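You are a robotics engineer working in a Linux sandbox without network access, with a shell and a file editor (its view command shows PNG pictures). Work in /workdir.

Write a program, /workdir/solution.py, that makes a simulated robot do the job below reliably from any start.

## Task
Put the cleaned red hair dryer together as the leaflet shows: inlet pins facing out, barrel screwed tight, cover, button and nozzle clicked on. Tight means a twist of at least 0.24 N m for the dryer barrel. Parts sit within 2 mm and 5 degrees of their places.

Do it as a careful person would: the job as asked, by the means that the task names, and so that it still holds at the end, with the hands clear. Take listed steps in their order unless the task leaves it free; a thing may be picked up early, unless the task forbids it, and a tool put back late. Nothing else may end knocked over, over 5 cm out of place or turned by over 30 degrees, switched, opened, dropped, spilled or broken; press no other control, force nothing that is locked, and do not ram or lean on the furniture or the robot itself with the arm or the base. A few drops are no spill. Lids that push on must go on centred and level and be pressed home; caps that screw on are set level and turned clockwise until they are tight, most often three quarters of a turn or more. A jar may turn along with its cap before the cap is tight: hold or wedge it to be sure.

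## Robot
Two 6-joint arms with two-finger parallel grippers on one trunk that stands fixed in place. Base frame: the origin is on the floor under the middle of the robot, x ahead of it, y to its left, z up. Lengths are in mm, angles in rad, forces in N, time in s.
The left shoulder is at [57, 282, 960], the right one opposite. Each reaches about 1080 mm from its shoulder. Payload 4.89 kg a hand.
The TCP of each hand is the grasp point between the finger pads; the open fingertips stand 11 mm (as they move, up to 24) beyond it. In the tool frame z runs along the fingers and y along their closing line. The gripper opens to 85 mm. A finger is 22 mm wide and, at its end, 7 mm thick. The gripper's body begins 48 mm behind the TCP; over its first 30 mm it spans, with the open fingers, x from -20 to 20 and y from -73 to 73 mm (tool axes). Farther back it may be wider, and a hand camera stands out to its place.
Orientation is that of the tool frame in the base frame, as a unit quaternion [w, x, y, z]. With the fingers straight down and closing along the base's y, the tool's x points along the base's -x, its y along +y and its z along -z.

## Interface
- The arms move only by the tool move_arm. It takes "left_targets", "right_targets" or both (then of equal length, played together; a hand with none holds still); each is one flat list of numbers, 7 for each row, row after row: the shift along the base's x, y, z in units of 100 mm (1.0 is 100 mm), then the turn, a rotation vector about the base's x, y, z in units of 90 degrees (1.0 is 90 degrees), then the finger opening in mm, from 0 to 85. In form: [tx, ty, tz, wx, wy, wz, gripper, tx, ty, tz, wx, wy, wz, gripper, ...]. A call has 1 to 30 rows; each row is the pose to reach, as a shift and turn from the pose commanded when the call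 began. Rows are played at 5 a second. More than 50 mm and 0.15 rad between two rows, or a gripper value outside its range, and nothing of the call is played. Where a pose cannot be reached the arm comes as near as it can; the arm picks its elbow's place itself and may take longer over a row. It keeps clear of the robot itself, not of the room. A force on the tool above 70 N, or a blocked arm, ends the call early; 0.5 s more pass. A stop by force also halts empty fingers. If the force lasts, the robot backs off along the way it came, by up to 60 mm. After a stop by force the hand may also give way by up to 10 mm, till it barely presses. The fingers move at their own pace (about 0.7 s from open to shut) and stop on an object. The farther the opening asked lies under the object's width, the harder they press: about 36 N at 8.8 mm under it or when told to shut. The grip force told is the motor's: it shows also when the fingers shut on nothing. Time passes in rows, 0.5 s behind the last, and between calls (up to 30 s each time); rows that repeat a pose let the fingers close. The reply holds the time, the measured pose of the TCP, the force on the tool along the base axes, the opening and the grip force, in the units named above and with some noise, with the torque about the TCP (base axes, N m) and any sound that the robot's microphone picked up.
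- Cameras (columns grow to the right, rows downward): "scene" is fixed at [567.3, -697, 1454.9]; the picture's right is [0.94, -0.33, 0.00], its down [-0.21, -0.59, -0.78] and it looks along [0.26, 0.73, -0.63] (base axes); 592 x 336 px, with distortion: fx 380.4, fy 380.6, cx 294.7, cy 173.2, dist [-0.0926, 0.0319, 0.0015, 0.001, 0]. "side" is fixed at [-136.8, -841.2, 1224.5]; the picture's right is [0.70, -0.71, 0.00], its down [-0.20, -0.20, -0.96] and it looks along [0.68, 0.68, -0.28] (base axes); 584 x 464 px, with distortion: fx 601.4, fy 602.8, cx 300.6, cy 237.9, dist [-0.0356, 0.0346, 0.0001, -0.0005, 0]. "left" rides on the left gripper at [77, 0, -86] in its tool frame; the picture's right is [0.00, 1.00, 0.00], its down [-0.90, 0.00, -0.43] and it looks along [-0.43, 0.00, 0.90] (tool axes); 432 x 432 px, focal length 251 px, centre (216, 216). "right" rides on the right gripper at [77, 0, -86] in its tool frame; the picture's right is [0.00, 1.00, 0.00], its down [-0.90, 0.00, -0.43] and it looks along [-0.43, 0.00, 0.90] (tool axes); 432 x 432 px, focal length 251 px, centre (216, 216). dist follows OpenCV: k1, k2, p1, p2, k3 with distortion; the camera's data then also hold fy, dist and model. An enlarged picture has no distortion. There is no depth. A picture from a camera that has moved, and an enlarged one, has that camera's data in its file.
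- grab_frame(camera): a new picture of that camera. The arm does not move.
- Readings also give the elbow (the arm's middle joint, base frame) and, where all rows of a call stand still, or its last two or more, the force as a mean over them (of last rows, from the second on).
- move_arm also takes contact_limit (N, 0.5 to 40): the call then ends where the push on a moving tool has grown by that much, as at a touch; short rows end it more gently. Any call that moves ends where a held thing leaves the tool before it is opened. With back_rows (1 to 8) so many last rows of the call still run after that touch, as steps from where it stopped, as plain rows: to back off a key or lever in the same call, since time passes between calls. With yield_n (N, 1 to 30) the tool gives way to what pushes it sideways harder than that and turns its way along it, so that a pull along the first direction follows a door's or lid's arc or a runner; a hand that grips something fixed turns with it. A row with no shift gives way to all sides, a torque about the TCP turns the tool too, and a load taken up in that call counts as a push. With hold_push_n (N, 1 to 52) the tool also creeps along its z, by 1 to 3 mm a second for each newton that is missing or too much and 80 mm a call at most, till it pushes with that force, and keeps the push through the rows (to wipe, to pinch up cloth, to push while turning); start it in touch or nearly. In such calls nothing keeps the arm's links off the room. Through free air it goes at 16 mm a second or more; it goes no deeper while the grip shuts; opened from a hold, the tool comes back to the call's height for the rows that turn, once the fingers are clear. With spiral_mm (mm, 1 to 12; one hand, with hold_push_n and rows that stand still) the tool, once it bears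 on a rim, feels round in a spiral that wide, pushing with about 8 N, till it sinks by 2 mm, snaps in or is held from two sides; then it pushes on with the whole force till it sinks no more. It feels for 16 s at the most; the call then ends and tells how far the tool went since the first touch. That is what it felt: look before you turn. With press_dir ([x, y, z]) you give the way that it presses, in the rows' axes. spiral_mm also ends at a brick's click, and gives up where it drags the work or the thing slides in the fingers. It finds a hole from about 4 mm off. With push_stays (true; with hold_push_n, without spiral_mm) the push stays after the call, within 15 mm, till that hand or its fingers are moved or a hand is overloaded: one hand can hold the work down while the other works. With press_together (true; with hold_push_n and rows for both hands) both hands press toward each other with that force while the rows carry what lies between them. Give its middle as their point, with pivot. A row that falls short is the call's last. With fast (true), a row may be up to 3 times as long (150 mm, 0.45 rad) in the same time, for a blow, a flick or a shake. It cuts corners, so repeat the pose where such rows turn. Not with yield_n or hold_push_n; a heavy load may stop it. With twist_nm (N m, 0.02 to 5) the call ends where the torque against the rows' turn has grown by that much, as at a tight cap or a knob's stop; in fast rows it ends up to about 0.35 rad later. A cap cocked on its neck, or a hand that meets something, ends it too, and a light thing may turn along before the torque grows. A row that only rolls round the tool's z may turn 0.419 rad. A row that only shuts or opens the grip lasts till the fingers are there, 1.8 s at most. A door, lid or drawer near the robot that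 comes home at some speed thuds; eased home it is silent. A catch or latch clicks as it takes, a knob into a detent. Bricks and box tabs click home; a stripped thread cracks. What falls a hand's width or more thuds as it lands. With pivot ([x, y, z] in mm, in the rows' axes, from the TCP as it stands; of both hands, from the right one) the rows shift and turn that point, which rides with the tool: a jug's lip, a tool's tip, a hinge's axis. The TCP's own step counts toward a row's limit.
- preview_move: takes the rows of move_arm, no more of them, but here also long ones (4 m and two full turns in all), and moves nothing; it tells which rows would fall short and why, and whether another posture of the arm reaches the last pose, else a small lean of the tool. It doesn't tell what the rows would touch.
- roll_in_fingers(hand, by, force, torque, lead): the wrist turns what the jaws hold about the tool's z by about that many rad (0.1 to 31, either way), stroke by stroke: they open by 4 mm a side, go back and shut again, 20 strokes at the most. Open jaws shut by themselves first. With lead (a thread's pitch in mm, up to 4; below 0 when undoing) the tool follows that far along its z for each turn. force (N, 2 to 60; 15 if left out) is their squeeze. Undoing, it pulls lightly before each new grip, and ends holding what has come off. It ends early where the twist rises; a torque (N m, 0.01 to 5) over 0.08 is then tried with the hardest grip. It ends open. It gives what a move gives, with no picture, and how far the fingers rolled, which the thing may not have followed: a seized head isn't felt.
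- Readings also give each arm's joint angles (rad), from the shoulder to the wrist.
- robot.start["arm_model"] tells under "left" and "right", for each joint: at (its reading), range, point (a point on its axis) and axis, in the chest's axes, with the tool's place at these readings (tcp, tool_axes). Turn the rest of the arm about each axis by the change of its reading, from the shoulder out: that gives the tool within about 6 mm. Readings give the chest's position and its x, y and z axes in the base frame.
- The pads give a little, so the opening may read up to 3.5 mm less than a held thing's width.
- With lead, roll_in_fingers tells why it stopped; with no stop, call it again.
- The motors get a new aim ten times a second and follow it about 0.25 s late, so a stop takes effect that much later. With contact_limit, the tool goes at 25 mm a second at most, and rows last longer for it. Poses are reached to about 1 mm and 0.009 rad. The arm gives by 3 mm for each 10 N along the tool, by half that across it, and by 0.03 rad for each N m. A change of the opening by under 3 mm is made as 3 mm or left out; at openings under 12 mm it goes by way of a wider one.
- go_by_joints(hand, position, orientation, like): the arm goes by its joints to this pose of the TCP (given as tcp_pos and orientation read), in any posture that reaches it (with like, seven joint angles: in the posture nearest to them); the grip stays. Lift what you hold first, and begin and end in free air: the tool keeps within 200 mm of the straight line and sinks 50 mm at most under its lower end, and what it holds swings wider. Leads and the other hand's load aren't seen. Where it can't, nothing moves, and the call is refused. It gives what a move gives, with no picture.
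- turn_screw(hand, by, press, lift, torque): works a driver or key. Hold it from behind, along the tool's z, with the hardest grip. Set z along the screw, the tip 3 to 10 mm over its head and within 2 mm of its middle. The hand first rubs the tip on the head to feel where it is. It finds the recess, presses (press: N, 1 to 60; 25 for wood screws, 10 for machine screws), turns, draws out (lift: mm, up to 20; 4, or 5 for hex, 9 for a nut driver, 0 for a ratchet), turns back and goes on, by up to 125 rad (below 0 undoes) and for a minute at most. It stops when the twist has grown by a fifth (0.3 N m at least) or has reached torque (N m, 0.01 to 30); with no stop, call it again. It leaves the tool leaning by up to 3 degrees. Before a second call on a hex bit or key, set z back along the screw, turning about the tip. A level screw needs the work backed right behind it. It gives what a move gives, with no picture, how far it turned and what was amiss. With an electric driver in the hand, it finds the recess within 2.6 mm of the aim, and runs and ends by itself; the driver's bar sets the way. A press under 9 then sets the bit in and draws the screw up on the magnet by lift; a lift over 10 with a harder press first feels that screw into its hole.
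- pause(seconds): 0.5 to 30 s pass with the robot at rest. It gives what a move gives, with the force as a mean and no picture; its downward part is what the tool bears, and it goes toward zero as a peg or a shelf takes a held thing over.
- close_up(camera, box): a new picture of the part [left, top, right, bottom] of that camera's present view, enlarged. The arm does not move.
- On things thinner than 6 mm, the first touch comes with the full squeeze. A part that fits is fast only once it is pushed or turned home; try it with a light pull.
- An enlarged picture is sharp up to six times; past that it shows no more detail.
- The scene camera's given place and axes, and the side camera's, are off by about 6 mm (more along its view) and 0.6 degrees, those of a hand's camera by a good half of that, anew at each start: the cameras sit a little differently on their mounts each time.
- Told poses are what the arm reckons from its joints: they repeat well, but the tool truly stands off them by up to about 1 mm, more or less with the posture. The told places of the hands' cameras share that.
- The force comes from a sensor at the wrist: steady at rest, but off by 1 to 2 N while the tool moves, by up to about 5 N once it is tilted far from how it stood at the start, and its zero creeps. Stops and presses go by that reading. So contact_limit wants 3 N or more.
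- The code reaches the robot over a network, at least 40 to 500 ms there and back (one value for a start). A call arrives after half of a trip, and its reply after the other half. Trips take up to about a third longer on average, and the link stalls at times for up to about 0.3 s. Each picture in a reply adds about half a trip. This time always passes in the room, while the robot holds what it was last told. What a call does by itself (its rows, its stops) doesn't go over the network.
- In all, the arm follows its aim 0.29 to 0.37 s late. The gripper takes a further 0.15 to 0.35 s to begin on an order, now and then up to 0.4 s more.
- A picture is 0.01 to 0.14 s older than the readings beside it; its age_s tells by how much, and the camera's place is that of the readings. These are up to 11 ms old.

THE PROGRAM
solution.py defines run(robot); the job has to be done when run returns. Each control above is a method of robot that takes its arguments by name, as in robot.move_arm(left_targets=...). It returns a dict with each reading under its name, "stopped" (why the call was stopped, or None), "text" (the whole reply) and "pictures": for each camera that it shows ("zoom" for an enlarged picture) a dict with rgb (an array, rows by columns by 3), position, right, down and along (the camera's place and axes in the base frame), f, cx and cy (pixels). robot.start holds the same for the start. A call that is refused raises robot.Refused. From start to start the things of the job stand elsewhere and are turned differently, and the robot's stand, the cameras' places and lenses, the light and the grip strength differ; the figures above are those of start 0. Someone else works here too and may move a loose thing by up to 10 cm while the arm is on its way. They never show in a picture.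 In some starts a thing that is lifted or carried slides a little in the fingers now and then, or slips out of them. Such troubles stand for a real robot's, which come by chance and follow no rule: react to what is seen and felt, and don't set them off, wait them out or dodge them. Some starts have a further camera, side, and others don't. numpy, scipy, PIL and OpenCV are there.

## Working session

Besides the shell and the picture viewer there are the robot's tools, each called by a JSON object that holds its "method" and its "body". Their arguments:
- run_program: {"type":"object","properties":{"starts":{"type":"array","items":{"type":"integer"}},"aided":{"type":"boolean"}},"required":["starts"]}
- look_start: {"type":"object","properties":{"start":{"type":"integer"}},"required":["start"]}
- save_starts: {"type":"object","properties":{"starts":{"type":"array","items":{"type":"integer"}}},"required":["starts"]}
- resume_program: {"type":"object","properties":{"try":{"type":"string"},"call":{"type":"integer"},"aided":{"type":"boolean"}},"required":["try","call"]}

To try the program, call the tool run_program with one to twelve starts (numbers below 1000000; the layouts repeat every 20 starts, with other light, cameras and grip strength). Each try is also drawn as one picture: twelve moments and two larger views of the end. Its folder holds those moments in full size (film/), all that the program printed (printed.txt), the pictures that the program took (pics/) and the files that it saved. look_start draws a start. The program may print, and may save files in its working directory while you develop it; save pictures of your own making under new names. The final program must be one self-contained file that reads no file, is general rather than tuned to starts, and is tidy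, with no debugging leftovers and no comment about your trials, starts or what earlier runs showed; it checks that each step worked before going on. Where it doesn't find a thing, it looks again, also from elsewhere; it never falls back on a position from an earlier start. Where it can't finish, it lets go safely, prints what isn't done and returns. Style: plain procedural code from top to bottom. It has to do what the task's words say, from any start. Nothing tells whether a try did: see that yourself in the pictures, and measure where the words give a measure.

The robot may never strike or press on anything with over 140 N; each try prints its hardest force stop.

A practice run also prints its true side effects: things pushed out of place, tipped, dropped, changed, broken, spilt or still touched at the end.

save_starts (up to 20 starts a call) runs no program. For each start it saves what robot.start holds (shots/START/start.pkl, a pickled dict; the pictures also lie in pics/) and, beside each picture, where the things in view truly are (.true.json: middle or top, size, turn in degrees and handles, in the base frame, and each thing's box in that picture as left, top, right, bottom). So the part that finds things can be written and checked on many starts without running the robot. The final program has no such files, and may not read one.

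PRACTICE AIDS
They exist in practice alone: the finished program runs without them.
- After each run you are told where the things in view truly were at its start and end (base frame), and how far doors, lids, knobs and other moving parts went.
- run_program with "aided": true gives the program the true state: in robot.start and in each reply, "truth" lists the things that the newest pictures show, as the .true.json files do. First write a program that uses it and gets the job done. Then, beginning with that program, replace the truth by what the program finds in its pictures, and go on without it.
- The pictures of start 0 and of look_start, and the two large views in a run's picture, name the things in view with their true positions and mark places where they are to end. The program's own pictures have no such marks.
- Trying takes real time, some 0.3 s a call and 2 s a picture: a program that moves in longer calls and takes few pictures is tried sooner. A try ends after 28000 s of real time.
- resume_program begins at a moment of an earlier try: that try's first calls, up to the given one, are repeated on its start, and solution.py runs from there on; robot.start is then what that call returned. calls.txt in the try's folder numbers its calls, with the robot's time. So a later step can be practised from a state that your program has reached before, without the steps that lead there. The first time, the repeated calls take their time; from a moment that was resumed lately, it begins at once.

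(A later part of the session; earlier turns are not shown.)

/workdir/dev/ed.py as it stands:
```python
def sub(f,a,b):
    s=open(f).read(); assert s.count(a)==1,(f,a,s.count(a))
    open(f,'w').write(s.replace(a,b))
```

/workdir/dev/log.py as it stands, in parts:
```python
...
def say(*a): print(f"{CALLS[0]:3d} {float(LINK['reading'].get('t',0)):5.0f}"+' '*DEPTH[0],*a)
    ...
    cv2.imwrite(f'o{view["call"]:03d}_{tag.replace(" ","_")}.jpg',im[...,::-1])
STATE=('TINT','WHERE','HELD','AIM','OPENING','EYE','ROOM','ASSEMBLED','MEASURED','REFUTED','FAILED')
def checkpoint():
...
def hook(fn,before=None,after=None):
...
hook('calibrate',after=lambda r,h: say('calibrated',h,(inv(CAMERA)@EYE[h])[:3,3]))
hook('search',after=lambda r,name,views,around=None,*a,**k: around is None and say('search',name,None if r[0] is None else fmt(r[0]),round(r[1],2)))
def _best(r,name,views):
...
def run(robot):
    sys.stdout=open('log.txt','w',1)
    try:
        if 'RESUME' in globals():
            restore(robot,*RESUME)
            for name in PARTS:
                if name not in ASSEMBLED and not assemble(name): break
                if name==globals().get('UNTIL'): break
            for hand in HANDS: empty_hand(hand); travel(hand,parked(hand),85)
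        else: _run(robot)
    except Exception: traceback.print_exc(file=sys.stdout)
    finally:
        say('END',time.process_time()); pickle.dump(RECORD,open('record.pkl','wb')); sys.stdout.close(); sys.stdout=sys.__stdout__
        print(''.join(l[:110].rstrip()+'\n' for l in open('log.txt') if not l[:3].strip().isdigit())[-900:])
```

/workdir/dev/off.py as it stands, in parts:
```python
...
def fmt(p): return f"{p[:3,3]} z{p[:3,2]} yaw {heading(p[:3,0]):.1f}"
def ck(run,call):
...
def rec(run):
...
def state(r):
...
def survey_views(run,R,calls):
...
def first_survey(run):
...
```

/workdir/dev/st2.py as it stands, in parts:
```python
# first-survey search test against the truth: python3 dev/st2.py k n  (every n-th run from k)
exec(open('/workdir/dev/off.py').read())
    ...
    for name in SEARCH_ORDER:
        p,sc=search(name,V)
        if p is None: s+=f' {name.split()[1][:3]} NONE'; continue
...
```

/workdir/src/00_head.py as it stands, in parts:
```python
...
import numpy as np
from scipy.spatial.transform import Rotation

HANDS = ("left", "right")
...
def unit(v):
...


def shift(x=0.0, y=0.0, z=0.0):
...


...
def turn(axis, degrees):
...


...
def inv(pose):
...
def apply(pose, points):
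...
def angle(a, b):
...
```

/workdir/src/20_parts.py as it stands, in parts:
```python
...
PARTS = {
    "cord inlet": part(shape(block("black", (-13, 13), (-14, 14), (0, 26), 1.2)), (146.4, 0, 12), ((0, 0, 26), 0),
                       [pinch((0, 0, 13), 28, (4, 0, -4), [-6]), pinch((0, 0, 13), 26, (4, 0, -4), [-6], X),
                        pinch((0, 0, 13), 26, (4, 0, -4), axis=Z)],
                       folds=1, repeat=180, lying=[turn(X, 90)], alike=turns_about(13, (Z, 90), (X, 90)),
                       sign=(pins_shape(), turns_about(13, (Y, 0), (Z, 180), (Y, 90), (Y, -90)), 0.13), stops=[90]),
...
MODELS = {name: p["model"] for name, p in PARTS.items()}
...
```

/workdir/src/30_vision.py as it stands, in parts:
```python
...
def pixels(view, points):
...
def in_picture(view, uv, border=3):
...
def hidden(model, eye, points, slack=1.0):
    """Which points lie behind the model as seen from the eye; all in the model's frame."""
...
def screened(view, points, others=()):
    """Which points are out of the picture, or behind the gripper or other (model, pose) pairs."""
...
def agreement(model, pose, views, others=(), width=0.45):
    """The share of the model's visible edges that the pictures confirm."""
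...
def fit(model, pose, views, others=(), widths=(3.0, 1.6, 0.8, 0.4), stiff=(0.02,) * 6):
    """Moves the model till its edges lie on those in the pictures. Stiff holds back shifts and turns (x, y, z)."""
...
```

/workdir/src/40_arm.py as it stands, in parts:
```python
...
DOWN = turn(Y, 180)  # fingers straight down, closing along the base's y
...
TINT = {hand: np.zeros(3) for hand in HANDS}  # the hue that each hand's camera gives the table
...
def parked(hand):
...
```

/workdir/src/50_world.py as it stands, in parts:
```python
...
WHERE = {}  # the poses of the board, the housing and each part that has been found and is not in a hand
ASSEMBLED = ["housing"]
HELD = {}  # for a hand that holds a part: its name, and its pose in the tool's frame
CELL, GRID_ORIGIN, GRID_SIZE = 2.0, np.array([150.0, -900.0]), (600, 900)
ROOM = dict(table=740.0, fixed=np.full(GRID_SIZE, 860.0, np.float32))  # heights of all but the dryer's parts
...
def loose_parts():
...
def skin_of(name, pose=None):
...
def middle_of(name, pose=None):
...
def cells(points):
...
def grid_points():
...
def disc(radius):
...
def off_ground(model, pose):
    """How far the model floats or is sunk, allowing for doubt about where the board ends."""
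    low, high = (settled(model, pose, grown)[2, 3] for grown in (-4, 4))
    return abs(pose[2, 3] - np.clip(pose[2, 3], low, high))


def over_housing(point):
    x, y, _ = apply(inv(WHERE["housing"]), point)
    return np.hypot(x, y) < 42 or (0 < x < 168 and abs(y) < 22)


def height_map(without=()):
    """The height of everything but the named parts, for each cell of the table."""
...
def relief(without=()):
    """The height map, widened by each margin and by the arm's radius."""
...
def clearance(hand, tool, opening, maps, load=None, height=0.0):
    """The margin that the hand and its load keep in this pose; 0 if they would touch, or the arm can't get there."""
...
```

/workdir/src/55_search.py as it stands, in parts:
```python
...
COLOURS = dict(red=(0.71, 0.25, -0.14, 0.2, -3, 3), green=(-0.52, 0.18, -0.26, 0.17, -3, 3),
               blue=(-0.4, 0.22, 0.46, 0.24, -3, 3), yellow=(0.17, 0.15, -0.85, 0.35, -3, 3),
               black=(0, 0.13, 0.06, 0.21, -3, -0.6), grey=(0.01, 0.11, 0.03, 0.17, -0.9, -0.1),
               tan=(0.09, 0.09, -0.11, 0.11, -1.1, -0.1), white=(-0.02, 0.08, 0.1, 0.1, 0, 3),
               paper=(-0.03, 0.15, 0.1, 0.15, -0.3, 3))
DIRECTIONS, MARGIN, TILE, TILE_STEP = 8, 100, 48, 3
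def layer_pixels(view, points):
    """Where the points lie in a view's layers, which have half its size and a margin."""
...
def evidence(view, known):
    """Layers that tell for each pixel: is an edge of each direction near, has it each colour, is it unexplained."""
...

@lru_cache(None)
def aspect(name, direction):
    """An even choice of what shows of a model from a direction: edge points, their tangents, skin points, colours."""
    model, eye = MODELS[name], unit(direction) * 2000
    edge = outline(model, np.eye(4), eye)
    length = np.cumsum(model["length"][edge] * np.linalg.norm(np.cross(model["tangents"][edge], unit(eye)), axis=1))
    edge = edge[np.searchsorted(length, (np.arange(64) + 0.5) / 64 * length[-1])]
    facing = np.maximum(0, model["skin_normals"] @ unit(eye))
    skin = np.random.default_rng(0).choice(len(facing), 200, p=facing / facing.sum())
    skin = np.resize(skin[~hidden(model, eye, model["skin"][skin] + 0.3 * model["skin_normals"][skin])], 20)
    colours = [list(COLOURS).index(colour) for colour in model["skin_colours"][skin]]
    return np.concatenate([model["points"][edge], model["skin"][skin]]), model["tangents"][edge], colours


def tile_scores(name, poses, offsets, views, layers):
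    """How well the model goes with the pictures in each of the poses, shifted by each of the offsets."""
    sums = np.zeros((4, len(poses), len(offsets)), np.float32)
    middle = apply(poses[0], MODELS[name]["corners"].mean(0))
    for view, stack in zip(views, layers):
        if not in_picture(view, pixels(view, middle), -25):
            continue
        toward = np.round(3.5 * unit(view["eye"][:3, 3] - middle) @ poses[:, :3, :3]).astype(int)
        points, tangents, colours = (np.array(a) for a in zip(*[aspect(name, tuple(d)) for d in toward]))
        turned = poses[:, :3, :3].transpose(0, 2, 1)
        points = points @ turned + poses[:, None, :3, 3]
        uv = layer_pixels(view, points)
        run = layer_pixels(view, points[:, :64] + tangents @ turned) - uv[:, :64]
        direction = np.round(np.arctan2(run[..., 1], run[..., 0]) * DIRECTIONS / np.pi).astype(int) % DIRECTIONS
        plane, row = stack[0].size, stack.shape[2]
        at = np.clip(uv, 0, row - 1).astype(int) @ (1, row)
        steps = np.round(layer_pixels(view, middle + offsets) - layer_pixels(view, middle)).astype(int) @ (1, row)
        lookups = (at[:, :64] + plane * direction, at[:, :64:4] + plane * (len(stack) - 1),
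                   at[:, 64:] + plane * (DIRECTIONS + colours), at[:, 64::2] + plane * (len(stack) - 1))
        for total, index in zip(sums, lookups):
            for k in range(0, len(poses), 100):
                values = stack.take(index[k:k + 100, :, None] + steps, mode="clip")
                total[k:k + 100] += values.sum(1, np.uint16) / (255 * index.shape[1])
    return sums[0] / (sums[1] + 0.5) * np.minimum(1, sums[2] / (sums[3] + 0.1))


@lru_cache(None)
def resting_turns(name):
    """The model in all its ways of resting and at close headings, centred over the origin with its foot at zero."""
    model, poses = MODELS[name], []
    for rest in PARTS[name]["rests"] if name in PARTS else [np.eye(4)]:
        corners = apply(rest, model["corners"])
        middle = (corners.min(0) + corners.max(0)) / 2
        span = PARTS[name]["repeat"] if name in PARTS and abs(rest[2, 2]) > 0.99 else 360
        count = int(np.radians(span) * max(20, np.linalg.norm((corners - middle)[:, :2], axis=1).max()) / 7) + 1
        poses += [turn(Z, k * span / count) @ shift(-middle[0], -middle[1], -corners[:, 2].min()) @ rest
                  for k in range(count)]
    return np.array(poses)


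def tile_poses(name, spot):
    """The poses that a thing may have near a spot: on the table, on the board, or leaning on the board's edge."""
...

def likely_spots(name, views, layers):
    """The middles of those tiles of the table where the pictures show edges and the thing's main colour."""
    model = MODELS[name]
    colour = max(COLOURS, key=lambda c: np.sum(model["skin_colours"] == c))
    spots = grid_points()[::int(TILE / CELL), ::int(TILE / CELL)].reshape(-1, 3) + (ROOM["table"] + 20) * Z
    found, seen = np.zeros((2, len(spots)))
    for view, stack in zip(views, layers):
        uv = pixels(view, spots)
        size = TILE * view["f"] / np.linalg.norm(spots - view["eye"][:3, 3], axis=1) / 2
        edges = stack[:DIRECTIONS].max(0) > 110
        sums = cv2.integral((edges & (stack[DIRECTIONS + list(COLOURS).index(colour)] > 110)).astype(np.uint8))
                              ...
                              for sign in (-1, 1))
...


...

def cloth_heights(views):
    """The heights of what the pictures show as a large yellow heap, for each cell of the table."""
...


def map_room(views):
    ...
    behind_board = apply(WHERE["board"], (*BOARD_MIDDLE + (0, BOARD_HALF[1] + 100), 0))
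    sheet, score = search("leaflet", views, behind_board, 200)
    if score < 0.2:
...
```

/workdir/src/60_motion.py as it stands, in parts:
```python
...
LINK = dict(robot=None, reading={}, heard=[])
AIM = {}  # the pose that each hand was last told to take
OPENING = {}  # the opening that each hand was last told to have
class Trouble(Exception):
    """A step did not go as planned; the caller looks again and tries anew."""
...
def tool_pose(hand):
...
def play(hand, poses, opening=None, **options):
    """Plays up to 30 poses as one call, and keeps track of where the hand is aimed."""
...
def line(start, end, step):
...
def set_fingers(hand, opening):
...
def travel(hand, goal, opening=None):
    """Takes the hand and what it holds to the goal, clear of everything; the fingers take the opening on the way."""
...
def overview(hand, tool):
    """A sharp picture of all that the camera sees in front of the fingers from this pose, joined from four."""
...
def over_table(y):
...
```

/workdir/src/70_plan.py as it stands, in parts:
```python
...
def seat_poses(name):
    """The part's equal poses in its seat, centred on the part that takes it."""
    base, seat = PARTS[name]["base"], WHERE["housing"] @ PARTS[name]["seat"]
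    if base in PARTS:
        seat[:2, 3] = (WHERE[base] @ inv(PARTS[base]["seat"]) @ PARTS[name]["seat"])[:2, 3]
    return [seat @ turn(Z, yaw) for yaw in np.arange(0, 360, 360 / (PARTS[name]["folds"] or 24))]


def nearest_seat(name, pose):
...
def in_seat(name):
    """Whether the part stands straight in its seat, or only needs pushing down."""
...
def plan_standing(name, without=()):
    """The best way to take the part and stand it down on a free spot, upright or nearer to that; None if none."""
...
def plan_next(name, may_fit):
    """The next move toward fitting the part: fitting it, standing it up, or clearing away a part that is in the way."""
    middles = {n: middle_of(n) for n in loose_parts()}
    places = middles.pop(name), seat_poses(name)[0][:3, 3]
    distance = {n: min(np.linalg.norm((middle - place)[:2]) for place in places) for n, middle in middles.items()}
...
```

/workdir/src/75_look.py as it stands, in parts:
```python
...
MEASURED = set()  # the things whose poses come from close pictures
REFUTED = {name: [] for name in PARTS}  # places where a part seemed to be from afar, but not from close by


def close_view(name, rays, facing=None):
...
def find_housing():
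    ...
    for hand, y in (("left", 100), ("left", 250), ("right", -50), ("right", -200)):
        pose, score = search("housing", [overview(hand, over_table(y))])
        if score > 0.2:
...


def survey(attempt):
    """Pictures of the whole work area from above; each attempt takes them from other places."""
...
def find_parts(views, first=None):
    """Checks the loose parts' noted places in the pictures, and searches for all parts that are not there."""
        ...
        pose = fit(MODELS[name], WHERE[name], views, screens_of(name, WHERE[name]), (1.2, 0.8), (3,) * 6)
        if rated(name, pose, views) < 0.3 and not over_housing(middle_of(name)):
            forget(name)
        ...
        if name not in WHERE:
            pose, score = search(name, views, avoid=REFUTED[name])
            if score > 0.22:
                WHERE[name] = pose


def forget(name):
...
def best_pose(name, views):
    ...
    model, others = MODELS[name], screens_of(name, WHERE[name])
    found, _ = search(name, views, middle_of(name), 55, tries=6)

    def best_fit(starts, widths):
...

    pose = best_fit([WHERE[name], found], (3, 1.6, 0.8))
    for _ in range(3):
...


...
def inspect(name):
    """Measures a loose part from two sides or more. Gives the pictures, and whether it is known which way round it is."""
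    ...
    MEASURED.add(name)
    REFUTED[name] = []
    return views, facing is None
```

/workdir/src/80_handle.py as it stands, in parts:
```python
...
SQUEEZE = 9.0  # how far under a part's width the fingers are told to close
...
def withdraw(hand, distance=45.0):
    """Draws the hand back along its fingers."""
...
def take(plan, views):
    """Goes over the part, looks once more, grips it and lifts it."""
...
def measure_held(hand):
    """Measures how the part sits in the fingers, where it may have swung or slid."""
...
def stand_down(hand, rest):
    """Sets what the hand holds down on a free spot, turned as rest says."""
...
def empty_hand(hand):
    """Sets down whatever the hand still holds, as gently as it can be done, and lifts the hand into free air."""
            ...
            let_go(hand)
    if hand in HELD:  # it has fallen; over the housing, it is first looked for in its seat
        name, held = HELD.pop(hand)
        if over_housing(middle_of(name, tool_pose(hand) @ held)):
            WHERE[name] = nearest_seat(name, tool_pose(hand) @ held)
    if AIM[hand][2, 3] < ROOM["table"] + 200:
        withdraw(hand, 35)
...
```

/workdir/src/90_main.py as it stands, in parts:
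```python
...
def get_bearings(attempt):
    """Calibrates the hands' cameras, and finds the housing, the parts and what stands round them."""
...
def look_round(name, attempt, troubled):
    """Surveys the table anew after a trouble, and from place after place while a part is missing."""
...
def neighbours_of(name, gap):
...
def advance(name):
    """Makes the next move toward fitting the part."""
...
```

```bash
cd /workdir && python3 - <<'EOF'
exec(open('dev/ed.py').read())
s=open('src/55_search.py').read()
a=s.index('def likely_spots'); b=s.index('def cloth_heights')
s=s[:a]+'''@lru_cache(None)
def any_turns(name):
    """The part in its ways of resting and in many other orientations, centred over the origin with its foot at zero."""
    poses = np.tile(np.eye(4), (400 + 10 * int(PARTS[name]["repeat"]), 1, 1))
    poses[:, :3, :3] = Rotation.random(len(poses), 0).as_matrix()
    return np.array([*resting_turns(name), *[centred(MODELS[name], pose) for pose in poses]])


def perched_poses(name, spot, offsets, heights):
    """Level by level, poses in which a part lies on or leans against the things near a spot, each with its offsets."""
    poses, skin = shift(spot[0], spot[1], ROOM["table"]) @ any_turns(name), MODELS[name]["skin"]
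    points = skin[::len(skin) // 60] @ poses[:, :3, :3].transpose(0, 2, 1) + poses[:, None, :3, 3]
    lifts = np.stack([np.sort(heights[cells(points + offset)] - points[..., 2], axis=1)[:, -2] for offset in offsets], 1)
    levels = np.round(np.maximum(lifts, 0) / 6)
    for level in np.unique(levels):
        rows = np.any(levels == level, axis=1)
        yield shift(z=6 * level) @ poses[rows], levels[rows] == level


def likely_spots(name, views, layers, heights):
    """The middles of those tiles of the table where the pictures show edges and the thing's main colour."""
    model, every = MODELS[name], slice(None, None, int(TILE / CELL))
    colour = max(COLOURS, key=lambda c: np.sum(model["skin_colours"] == c))
    spots = (grid_points() + (heights[..., None] + 20) * Z)[every, every].reshape(-1, 3)
    found, seen = np.zeros((2, len(spots)))
    for view, stack in zip(views, layers):
        uv = pixels(view, spots)
        size = TILE * view["f"] / np.linalg.norm(spots - view["eye"][:3, 3], axis=1) / 2
        edges = stack[:DIRECTIONS].max(0) > 110
        sums = cv2.integral((edges & (stack[DIRECTIONS + list(COLOURS).index(colour)] > 110)).astype(np.uint8))
        (u0, v0), (u1, v1) = (np.clip(layer_pixels(view, spots).T + sign * 0.75 * size, 0, len(edges)).astype(int)
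                              for sign in (-1, 1))
        found += in_picture(view, uv, -20) * (sums[v1, u1] - sums[v0, u1] - sums[v1, u0] + sums[v0, u0]) / size ** 2
        seen += in_picture(view, uv, 10)
    return spots[found > 0.02 * np.maximum(seen, 1)]


def colour_match(name, pose, views, others):
    """The share of the model's visible skin that has its colour in the pictures, and is not taken by other things."""
    matches = [0.0]
    for view in views:
        toward = np.round(3.5 * unit(apply(inv(pose), view["eye"][:3, 3]))).astype(int)
        points, _, colours = aspect(name, tuple(toward))
        points = apply(pose, points[64:])
        shows = ~screened(view, points, others)
        u, v = pixels(view, points[shows]).astype(int).T // 2
        layer = DIRECTIONS + np.array(colours)[shows]
        matches += list(view["layers"][layer, v, u] * (0.3 + 0.7 * view["unexplained"][v, u]))
    return np.mean(matches) / 255


def in_place(without=()):
    """The (model, pose) pairs of the things whose places are known."""
    return [(MODELS[name], pose) for name, pose in WHERE.items() if name not in without]


def screens_of(name, pose):
    """Those other things that are near enough to hide some of the named one."""
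    middle = middle_of(name, pose)
    return [(model, at) for model, at in in_place([name])
            if np.linalg.norm((apply(at, model["corners"]) - middle)[:, :2], axis=1).min() < 110]


def plausibility(name, pose, others, doubt):
    """From 0 to 1: does the part stand free of the others, and does it rest on the ground or on them, within doubt mm?"""
    points, above = skin_of(name, pose)[::10], middle_of(name, pose) + 2000 * Z
    covered = [hidden(other, apply(inv(at), above), apply(inv(at), points)).mean() for other, at in others]
    gap = off_ground(MODELS[name], pose)
    if gap > 0:
        near = cKDTree(np.concatenate([apply(at, other["skin"][::3]) for other, at in others]))
        gap = min(gap, near.query(points)[0].min())
    return (1 - max(covered)) / (1 + (gap / doubt) ** 4)


def rated(name, pose, views, width=0.9):
    """A score from 0 to 1 for a pose: do edges and colours go with the pictures, and could the thing lie like that?"""
    others = screens_of(name, pose)
    score = agreement(MODELS[name], pose, views, others, width) * colour_match(name, pose, views, others) ** 0.5
    if name in PARTS:
        score *= plausibility(name, pose, others, 2 + 6.5 * width)
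    return score * (1 if pose[2, 2] > 0.8 else 0.9 if pose[2, 2] > -0.7 else 0.7) ** (width / 0.9) ** 2


def rough_matches(name, views, around, reach, avoid, perched):
    """For each tile and each way up, the poses that go best with the pictures, as (score, way up, pose)."""
    layers = [evidence(view, in_place([name, *ASSEMBLED * perched])) for view in views]
    steps = np.arange(TILE_STEP - TILE, TILE, 2 * TILE_STEP) / 2
    offsets = np.array([(x, y, 0) for x in steps for y in steps])
    table = np.full(GRID_SIZE, ROOM["table"])
    heights = height_map([name]) if "board" in WHERE else table
    taken = np.abs((ROOM["fixed"] if perched else heights) - table) > 45
    tops = np.minimum(cv2.dilate(heights, disc(TILE / 2)), table + 150)
    for spot in likely_spots(name, views, layers, tops if perched else table):
        free = ~taken[cells(spot + offsets)]
        for place in avoid:
            free &= np.linalg.norm((spot + offsets - place)[:, :2], axis=1) > 15
        if not free.any() or (around is not None and np.linalg.norm((spot - around)[:2]) > reach):
            continue
        for poses, allowed in perched_poses(name, spot, offsets, heights) if perched else [(tile_poses(name, spot), 1)]:
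            scores = tile_scores(name, poses, offsets, views, layers) * free * allowed
            ways = np.round(poses[:, 2, :3] / 1.5) @ (1, 3, 9)
            for way in np.unique(ways):
                for k in np.argsort(-scores.max(1) * (ways == way))[:2]:
                    yield scores[k].max(), way, shift(*offsets[scores[k].argmax()]) @ poses[k]


def search(name, views, around=None, reach=60.0, avoid=(), tries=10, perched=False):
    """The likely poses of a thing in the pictures as (score, pose), the best first.

    It is sought within reach of a point and off the places to avoid; perched, also on top of other things and aslant.
    """
    model, found, tried = MODELS[name], [(0.0, None)], []
    hits = rough_matches(name, views, around, reach, avoid, perched)
    for score, way, pose in sorted(hits, key=lambda hit: -hit[0] * (1.15 if hit[1] == 9 else 1)):
        middle = apply(pose, model["corners"].mean(0))
        if len(tried) == tries or score < 0.8 * found[0][0]:
            break
        if sum(w == way and np.linalg.norm(middle - m) < 20 for w, m in tried) < (3 if way == 9 else 2):
            tried.append((way, middle))
            near = [view for view in views if in_picture(view, pixels(view, middle), -10)]
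            stiff = (0.02,) * 6 if perched else (0.02, 0.02, 8, 3, 3, 0.02)
            pose = fit(model, pose, near, screens_of(name, pose), (2.5, 1.6, 1.1, 0.8), stiff)
            found = sorted(found + [(rated(name, pose, near), pose)], key=lambda option: -option[0])
    return found


'''+s[b:]
open('src/55_search.py','w').write(s)
sub('src/55_search.py','''@lru_cache(None)
def resting_turns(name):''','''def centred(model, pose):
    """The pose shifted till the model stands over the origin, with its foot at zero."""
    corners = apply(pose, model["corners"])
    low, high = corners.min(0), corners.max(0)
    return shift(*-(low + high)[:2] / 2, -low[2]) @ pose


@lru_cache(None)
def resting_turns(name):''')
sub('src/55_search.py','''        corners = apply(rest, model["corners"])
        middle = (corners.min(0) + corners.max(0)) / 2
        span = PARTS[name]["repeat"] if name in PARTS and abs(rest[2, 2]) > 0.99 else 360
        count = int(np.radians(span) * max(20, np.linalg.norm((corners - middle)[:, :2], axis=1).max()) / 7) + 1
        poses += [turn(Z, k * span / count) @ shift(-middle[0], -middle[1], -corners[:, 2].min()) @ rest
                  for k in range(count)]
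''','''        pose = centred(model, rest)
        span = PARTS[name]["repeat"] if name in PARTS and abs(rest[2, 2]) > 0.99 else 360
        radius = max(20, np.linalg.norm(apply(pose, model["corners"])[:, :2], axis=1).max())
        count = int(np.radians(span) * radius / 7) + 1
        poses += [turn(Z, k * span / count) @ pose for k in range(count)]
''')
sub('src/55_search.py','sheet, score = search("leaflet", views, behind_board, 200)','score, sheet = search("leaflet", views, behind_board, 200)[0]')
sub('src/00_head.py','from scipy.spatial.transform','from scipy.spatial import cKDTree\nfrom scipy.spatial.transform')
sub('src/50_world.py','''    """How far the model floats or is sunk, allowing''','''    """How far the model floats, or is sunk if below 0, allowing''')
sub('src/50_world.py','return abs(pose[2, 3] - np.clip(pose[2, 3], low, high))','return pose[2, 3] - np.clip(pose[2, 3], low, high)')
sub('src/55_search.py','''    if gap > 0:
        near''','''    if gap > 0 and others:
        near''')
sub('src/55_search.py','return (1 - max(covered)) /','return (1 - max(covered, default=0)) /')
sub('src/75_look.py','pose, score = search("housing", [overview(hand, over_table(y))])','score, pose = search("housing", [overview(hand, over_table(y))])[0]')
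sub('src/75_look.py','pose, score = search(name, views, avoid=REFUTED[name])','score, pose = search(name, views, avoid=REFUTED[name])[0]')
sub('src/75_look.py','found, _ = search(name, views, middle_of(name), 55, tries=6)','found = [pose for _, pose in search(name, views, middle_of(name), 55, tries=6)[:3]]')
sub('src/75_look.py','best_fit([WHERE[name], found], (3, 1.6, 0.8))','best_fit([WHERE[name], *found], (3, 1.6, 0.8, 0.5))')
sub('dev/log.py',"say('search',name,None if r[0] is None else fmt(r[0]),round(r[1],2)))","say('search',name,None if r[0][1] is None else fmt(r[0][1]),round(r[0][0],2),'perched'*k.get('perched',0)))")
sub('dev/log.py',"around is None and say","(around is None or k.get('perched')) and say")
sub('dev/st2.py',"p,sc=search(name,V)","sc,p=search(name,V)[0]")
EOF
cat > /tmp/t10.py <<'EOF'
exec(open('/workdir/dev/off.py').read())
def last_survey(run,before=9999):
    R=rec(run); c=max(c for c in (int(f.split('ck')[-1].split('.')[0]) for f in glob.glob(f'/workdir/runs/{run}/ck*')) if c<=before); ck(run,c)
    cs=sorted(R); f=R[cs[20]]['f']; S=[k for k in cs if abs(R[k]['f']-f)<1e-6 and k<=c][-24:]
    return survey_views(run,R,S)
if __name__=='__main__':
  for run,before,name in (('028_start280',870,'lint filter'),('028_start299',303,'heat sleeve'),('028_start292',200,'cord inlet'),('028_start280',870,'dryer nozzle'),('028_start283',9999,'handle cover')):
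    V=last_survey(run,before); WHERE.pop(name,None); t0=time.time()
    r=search(name,V); print(run,name,[(round(s,2),fmt(p)) for s,p in r[:1] if p is not None],round(time.time()-t0))
    t0=time.time(); r=search(name,V,WHERE['housing'][:3,3]-60*Y,200,tries=20,perched=True)
    for s,p in r[:3]: print('   ',round(s,2),p is not None and (middle_of(name,p),fmt(p)))
    print('   ',round(time.time()-t0),'s',flush=True)
EOF
export OMP_NUM_THREADS=1 OPENBLAS_NUM_THREADS=1; timeout 570 python3 /tmp/t10.py
```

```text
028_start280 lint filter [] 2
    0.66 (array([773.27, 159.45, 819.02]), '[773.38 159.51 811.83] z[-0.02 -0.01  1.  ] yaw 2.8')
    0.66 (array([773.26, 159.45, 818.98]), '[773.36 159.52 811.78] z[-0.01 -0.01  1.  ] yaw -18.0')
    0.65 (array([773.26, 159.45, 819.  ]), '[773.33 159.52 811.8 ] z[-0.01 -0.01  1.  ] yaw 157.7')
    11 s
028_start299 heat sleeve [(np.float64(0.25), '[795.17 124.37 756.31] z[-0.11  0.03  0.99] yaw 16.1')] 6
    0.56 (array([785.73, 125.91, 792.16]), '[786.61 125.17 757.18] z[-0.03  0.02  1.  ] yaw -97.6')
    0.32 (array([789.93, 118.17, 805.99]), '[798.59 107.09 773.94] z[-0.25  0.32  0.92] yaw -165.2')
    0.29 (array([785.79, 122.95, 821.01]), '[805.98 121.36 792.47] z[-0.58  0.05  0.82] yaw 77.5')
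    66 s
028_start292 cord inlet [(np.float64(0.24), '[689.08  97.31 745.56] z[-0.48  0.1   0.87] yaw 38.1')] 3
    0.31 (array([789.6 , 174.33, 770.48]), '[782.02 175.04 759.94] z[ 0.58 -0.05  0.81] yaw -152.8')
    0.31 (array([781.9 , 177.16, 775.26]), '[769.27 174.88 777.29] z[ 0.97  0.18 -0.16] yaw -86.9')
    0.3 (array([780.7 , 174.91, 784.76]), '[770.38 173.66 776.95] z[0.79 0.1  0.6 ] yaw 178.2')
    105 s
028_start280 dryer nozzle [(np.float64(0.07), '[1192.99  257.72  780.65] z[-0.09  0.75 -0.65] yaw -167.5')] 7
    0.14 (array([794.37, 175.02, 817.47]), '[790.63 180.12 785.09] z[ 0.11 -0.15  0.98] yaw 90.8')
    0.12 (array([779.08, 180.64, 824.43]), '[798.08 172.47 798.71] z[-0.58  0.25  0.78] yaw 2.9')
    0.12 (array([791.31, 165.1 , 806.3 ]), '[786.51 189.73 827.73] z[ 0.15 -0.75 -0.65] yaw 105.1')
    57 s
028_start283 handle cover [(np.float64(0.16), '[811.34 -19.76 763.62] z[-0.85  0.05  0.52] yaw -93.2')] 4
    0.7 (array([791.57, -26.47, 801.86]), '[793.73 -26.13 792.87] z[-0.23 -0.04  0.97] yaw 89.5')
    0.44 (array([792.74, -26.61, 803.53]), '[790.11 -26.65 794.66] z[0.28 0.   0.96] yaw -88.1')
    0.3 (array([787.71, -30.68, 811.4 ]), '[784.99 -33.32 819.84] z[ 0.29  0.29 -0.91] yaw -84.4')
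    178 s
```

```bash
cd /workdir && python3 - <<'EOF'
exec(open('dev/ed.py').read())
sub('src/50_world.py','''def over_housing(point):
    x, y, _ = apply(inv(WHERE["housing"]), point)
    return np.hypot(x, y) < 42 or (0 < x < 168 and abs(y) < 22)
''','''def over_housing(points, grown=5.0):
    x, y, _ = apply(inv(WHERE["housing"]), points).T
    return (np.hypot(x, y) < 37 + grown) | ((0 < x) & (x < 164 + grown) & (np.abs(y) < 18 + grown))
''')
sub('src/55_search.py','''    matches = [0.0]
    for view in views:''','''    matches, in_front = [0.0], name in PARTS and over_housing(middle_of(name, pose))
    for view in views:''')
sub('src/55_search.py','(0.3 + 0.7 * view["unexplained"][v, u]))','(1 if in_front else 0.3 + 0.7 * view["unexplained"][v, u]))')
sub('src/55_search.py','''    tops = np.minimum(''','''    if perched:  # it may have dropped into its seat, where it is partly hidden
        seats = np.array([shift(z=up) @ seat for seat in seat_poses(name) for up in np.arange(0, PARTS[name]["snug"] + 3, 3)])
        yield 1.0, 9, seats[tile_scores(name, seats, np.zeros((1, 3)), views, layers).argmax()]
    tops = np.minimum(''')
sub('src/70_plan.py','    if base in PARTS:\n','    if base in ASSEMBLED:\n') if False else None
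sub('src/70_plan.py','    if base in PARTS:\n','    if base in PARTS and base in ASSEMBLED:\n')
sub('src/70_plan.py','''    middles = {n: middle_of(n) for n in loose_parts()}
''','''    on_dryer = [other for other in loose_parts() if other != name and over_housing(skin_of(other), -3).any()]
    for plan in filter(None, map(plan_standing, on_dryer)):
        return plan
    middles = {n: middle_of(n) for n in loose_parts()}
''')
sub('src/75_look.py','''but not from close by
''','''but not from close by
FALLEN = {}  # for a part that has slipped out of the fingers and has not been measured since: where that happened
''')
sub('src/75_look.py','< 0.3 and not over_housing(middle_of(name)):','< 0.3 and not in_seat(name):')
sub('src/75_look.py','''            if score > 0.22:
''','''            if score < (0.42 if name in FALLEN else 0.22):
                rival, perch = search(name, views, FALLEN.get(name), 150, REFUTED[name], 20, perched=True)[0]
                if rival - 0.08 > score:
                    score, pose = rival - 0.08, perch
            if score > 0.22:
''')
sub('src/75_look.py','''    REFUTED[name] = []
''','''    REFUTED[name] = []
    FALLEN.pop(name, None)
''')
sub('src/80_handle.py','''    if hand in HELD:  # it has fallen; over the housing, it is first looked for in its seat
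        name, held = HELD.pop(hand)
        if over_housing(middle_of(name, tool_pose(hand) @ held)):
            WHERE[name] = nearest_seat(name, tool_pose(hand) @ held)
''','''    if hand in HELD:
        name, held = HELD.pop(hand)
        FALLEN[name] = middle_of(name, tool_pose(hand) @ held)
''')
sub('dev/log.py',"STATE=('TINT',","STATE=('FALLEN','TINT',")
EOF
cat > /tmp/t11.py <<'EOF'
exec(open('/tmp/t10.py').read().split('if __name__')[0])
# last assembled part treated as fallen: is it found in its seat?
for run,before in (('028_start280',200),('028_start280',480),('028_start280',710),('028_start280',835),('027_start260',275),('027_start260',515),('027_start269',355),('027_start279',460),('024_start233',465),('025_start252',395),('025_start258',390)):
    V=last_survey(run,before); name=ASSEMBLED.pop(); true=WHERE.pop(name); t0=time.time()
    r=search(name,V,middle_of(name,true),10,tries=20,perched=True)
    print(run,name,[(round(s,2),(middle_of(name,p)-middle_of(name,true)).round(),round(angle(p[:3,2],Z))) for s,p in r[:2] if p is not None],round(time.time()-t0),flush=True)
EOF
export OMP_NUM_THREADS=1 OPENBLAS_NUM_THREADS=1; timeout 570 python3 /tmp/t11.py
```

```text
028_start280 cord inlet [(np.float64(0.41), array([-1., -1.,  2.]), 6)] 2
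028_start280 fan switch [(np.float64(0.33), array([-3.,  0.,  5.]), 2)] 2
028_start280 handle cover [(np.float64(0.11), array([-1.,  3., -1.]), 2)] 2
028_start280 cool button [(np.float64(0.04), array([-1.,  1., 11.]), 14)] 2
027_start260 lint filter [(np.float64(0.22), array([-1., -0., 42.]), 2)] 2
027_start260 dryer barrel [(np.float64(0.52), array([-0., -0.,  1.]), 0)] 2
027_start269 hair guard [(np.float64(0.48), array([-1.,  0.,  2.]), 2)] 2
027_start279 heater coil [(np.float64(0.05), array([ 1.,  1., -2.]), 1)] 2
024_start233 heater coil [(np.float64(0.59), array([0., 0., 2.]), 0)] 2
025_start252 heat sleeve [(np.float64(0.6), array([-1.,  0., -1.]), 1)] 2
025_start258 lint filter [(np.float64(0.41), array([-1.,  1.,  4.]), 0)] 2
```

```bash
cd /workdir && cat > /tmp/t11.py <<'EOF'
exec(open('/workdir/dev/off.py').read())
seen=set()
for run in ('028_start280','027_start260','027_start269','027_start279','025_start258','024_start233'):
  R=rec(run); cs=sorted(R); f=R[cs[20]]['f']; S=[k for k in cs if abs(R[k]['f']-f)<1e-6]
  starts=[c for i,c in enumerate(S[:-23]) if R[c]['hand']=='left' and R[S[i+11]]['hand']=='left' and R[S[i+12]]['hand']=='right' and S[i+23]-c<34]
  first_survey(run)
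  for c in starts:
    name=R[c]['ASSEMBLED'][-1]
    if name=='housing' or (name,run) in seen: continue
    seen.add((name,run)); state(R[c]); i=S.index(c); V=survey_views(run,R,S[i:i+24])
    ASSEMBLED.pop(); true=WHERE.pop(name)
    r=search(name,V,middle_of(name,true),1,tries=20,perched=True); p=r[0][1]; o=screens_of(name,true)
    print(run,name,round(r[0][0],2),p is not None and ((middle_of(name,p)-middle_of(name,true)).round(),np.array([agreement(MODELS[name],p,V,o,.9),colour_match(name,p,V,o),plausibility(name,p,o,7.85)])),flush=True)
EOF
export OMP_NUM_THREADS=1 OPENBLAS_NUM_THREADS=1; timeout 570 python3 /tmp/t11.py
```

```text
028_start280 cord inlet 0.41 (array([-1., -1.,  2.]), array([0.51, 0.65, 1.  ]))
028_start280 fan switch 0.33 (array([-3.,  0.,  5.]), array([0.49, 0.59, 0.9 ]))
028_start280 heat switch 0.37 (array([-1., -1.,  1.]), array([0.46, 0.68, 0.96]))
028_start280 handle cover 0.52 (array([-0., -1.,  0.]), array([0.54, 0.93, 0.99]))
028_start280 cool button 0.42 (array([-0.,  1.,  1.]), array([0.58, 0.52, 1.  ]))
027_start260 lint filter 0.22 (array([-1., -0., 42.]), array([0.4, 0.3, 1. ]))
027_start260 dryer barrel 0.52 (array([-0., -0.,  1.]), array([0.64, 0.67, 0.99]))
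027_start269 hair guard 0.48 (array([-1.,  0.,  2.]), array([0.67, 0.53, 0.98]))
027_start279 heater coil 0.58 (array([-1., -0.,  2.]), array([0.67, 0.79, 0.97]))
025_start258 fan switch 0.41 (array([-2., -0.,  1.]), array([0.52, 0.71, 0.93]))
025_start258 handle cover 0.58 (array([-1., -1.,  1.]), array([0.63, 0.9 , 0.99]))
025_start258 lint filter 0.41 (array([-1.,  1.,  4.]), array([0.54, 0.59, 0.99]))
024_start233 cord inlet 0.49 (array([-1., -0.,  1.]), array([0.58, 0.71, 1.  ]))
024_start233 heater coil 0.59 (array([0., 0., 2.]), array([0.69, 0.77, 0.97]))
```

```bash
cd /workdir && python3 - <<'EOF'
exec(open('dev/ed.py').read())
sub('src/55_search.py','''    if perched:  # it may have dropped into its seat, where it is partly hidden
        seats = np.array([shift(z=up) @ seat for seat in seat_poses(name) for up in np.arange(0, PARTS[name]["snug"] + 3, 3)])
        yield 1.0, 9, seats[tile_scores(name, seats, np.zeros((1, 3)), views, layers).argmax()]
''','''    for up in np.arange(0, PARTS[name]["snug"] + 1, 8.5) if perched else ():  # in its seat, it is partly hidden
        seats = shift(z=up) @ np.array(seat_poses(name))
        yield 1.0, 9, seats[tile_scores(name, seats, np.zeros((1, 3)), views, layers).argmax()]
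''')
EOF
cat > dev/tumble.py <<'EOF'

# ---- practice only (aided, for the log): lays parts down awkwardly and lets the program get them ready for fitting
TRUE={}
_act2=act
def act(control,**a):
    r=_act2(control,**a)
    t=r.get('truth'); t=t.get('things',[]) if isinstance(t,dict) else t or []
    TRUE.update({x['name']:x for x in t})
    return r
def truly(name,pose):
    t=TRUE.get(name)
    return 'no truth' if t is None else f"e{np.linalg.norm(middle_of(name,pose)-t['centre']):.0f} tilt {angle(pose[:3,2],Z):.0f}/{t['tilt']}"
hook('inspect',after=lambda r,name: say('TRUE',name,truly(name,WHERE[name]),TRUE.get(name,{}).get('centre')))
_rests=rests_from
def upset(name,mode,rng):
    global rests_from
    if name not in WHERE: find_parts(survey(0))
    for other in neighbours_of(name,30):
        if other not in MEASURED: inspect(other)
    views,_=inspect(name); plan=None
    if mode in ('over','side'):
        for tilt in ((130,115,105) if mode=='over' else (85,70)):
            rests_from=lambda n,g: [(0,r) for r in (turn(g['pose'][:3,1],s*tilt) for s in (1,-1)) if angle(r[:3,2],Z)>30]
            plan=plan_standing(name); rests_from=_rests
            if plan: break
    plan=plan or plan_standing(name)
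    if plan is None: raise Trouble('cannot upset')
    take(plan,views); hand=plan['hand']; held=HELD[hand][1]
    if mode in ('over','side'):
        stand_down(hand,plan['rest']); FALLEN[name]=middle_of(name); forget(name); return
    heights=cv2.dilate(height_map(),disc(6)); maps=relief()
    for _ in range(300):
        x=rng.uniform(-45,175); y=rng.uniform(-1,1)*(30 if mode=='on' else 70)
        at=apply(WHERE['housing'],(x,y,0))
        if bool(over_housing(at))!=(mode=='on'): continue
        tool=turn(Z,rng.uniform(-180,180))@turn(Y,rng.uniform(-35,35))@DOWN
        tool=shift(*(at-middle_of(name,tool@held)))@tool; P=skin_of(name,tool@held)
        tool=shift(z=(heights[cells(P)]-P[:,2]).max()+rng.uniform(12,35))@tool
        if clearance(hand,tool,min(85,plan['grasp']['width']+20),maps,HELD[hand])>=7: break
    travel(hand,tool); w=OPENING[hand]; set_fingers(hand,w+SQUEEZE+16); withdraw(hand,40); set_fingers(hand,w)
    FALLEN[name]=middle_of(name,tool@HELD.pop(hand)[1]); set_fingers(hand,85)
class Ready(Exception): pass
def fit_in(hand):
    measure_held(hand); name,held=HELD[hand]; say('READY',name,truly(name,tool_pose(hand)@held))
    stand_down(hand,np.eye(4)); raise Ready
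def finish(hand,name):
    say('READY in seat',name); views,_=inspect(name); plan=plan_standing(name)
    if plan: take(plan,views); stand_down(plan['hand'],plan['rest'])
    raise Ready
def _run(robot):
    LINK.update(robot=robot, reading=dict(robot.start))
    for hand in HANDS:
        AIM[hand], OPENING[hand] = tool_pose(hand), 85.0
        play(hand, line(AIM[hand], parked(hand), 25))
    get_bearings(0)
    key=min(TASKS,key=lambda k:np.linalg.norm(middle_of('cool button')[:2]-k)); rng=np.random.default_rng(int(abs(TINT['left'][0])*1e6))
    for word in TASKS[key].split():
        short,mode=word.split(':'); name=next(n for n in PARTS if short in n.replace(' ','')); say('UPSET',name,mode); result='failed'
        try: upset(name,mode,rng)
        except Trouble as t:
            print(word,'not upset:',t)
            for hand in HANDS: empty_hand(hand)
            find_parts(survey(0)); continue
        troubled=True; log=[]
        for attempt in range(7):
            try:
                for hand in HANDS if troubled else (): empty_hand(hand)
                look_round(name,attempt,troubled); troubled=False
                advance(name)
            except Trouble as trouble: say('trouble',trouble); troubled=True; log.append(str(trouble).replace(name,'X').replace('the ','')[:28])
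            except Ready: result='ok'; break
        print(word,result,attempt,'; '.join(dict.fromkeys(log)))
        for hand in HANDS: empty_hand(hand)
EOF
cat > /tmp/tasks.py <<'EOF'
TASKS={(697,-252):'cover:over filter:over motor:side coil:side heatswitch:on guard:beside nozzle:side',
 (868,-278):'guard:over wheel:over sleeve:side inlet:on cover:side button:beside grille:on',
 (720,-273):'grille:over motor:over fanswitch:over barrel:side filter:beside wheel:on coil:beside',
 (864,-192):'button:on cover:on guard:on motor:beside inlet:beside sleeve:on nozzle:beside'}
EOF
sed -i 's/)\[-900:\])/)[-1200:])/' dev/log.py; dev/mk.sh src/*.py dev/log.py dev/tumble.py /tmp/tasks.py
```

```text
(no output)
```

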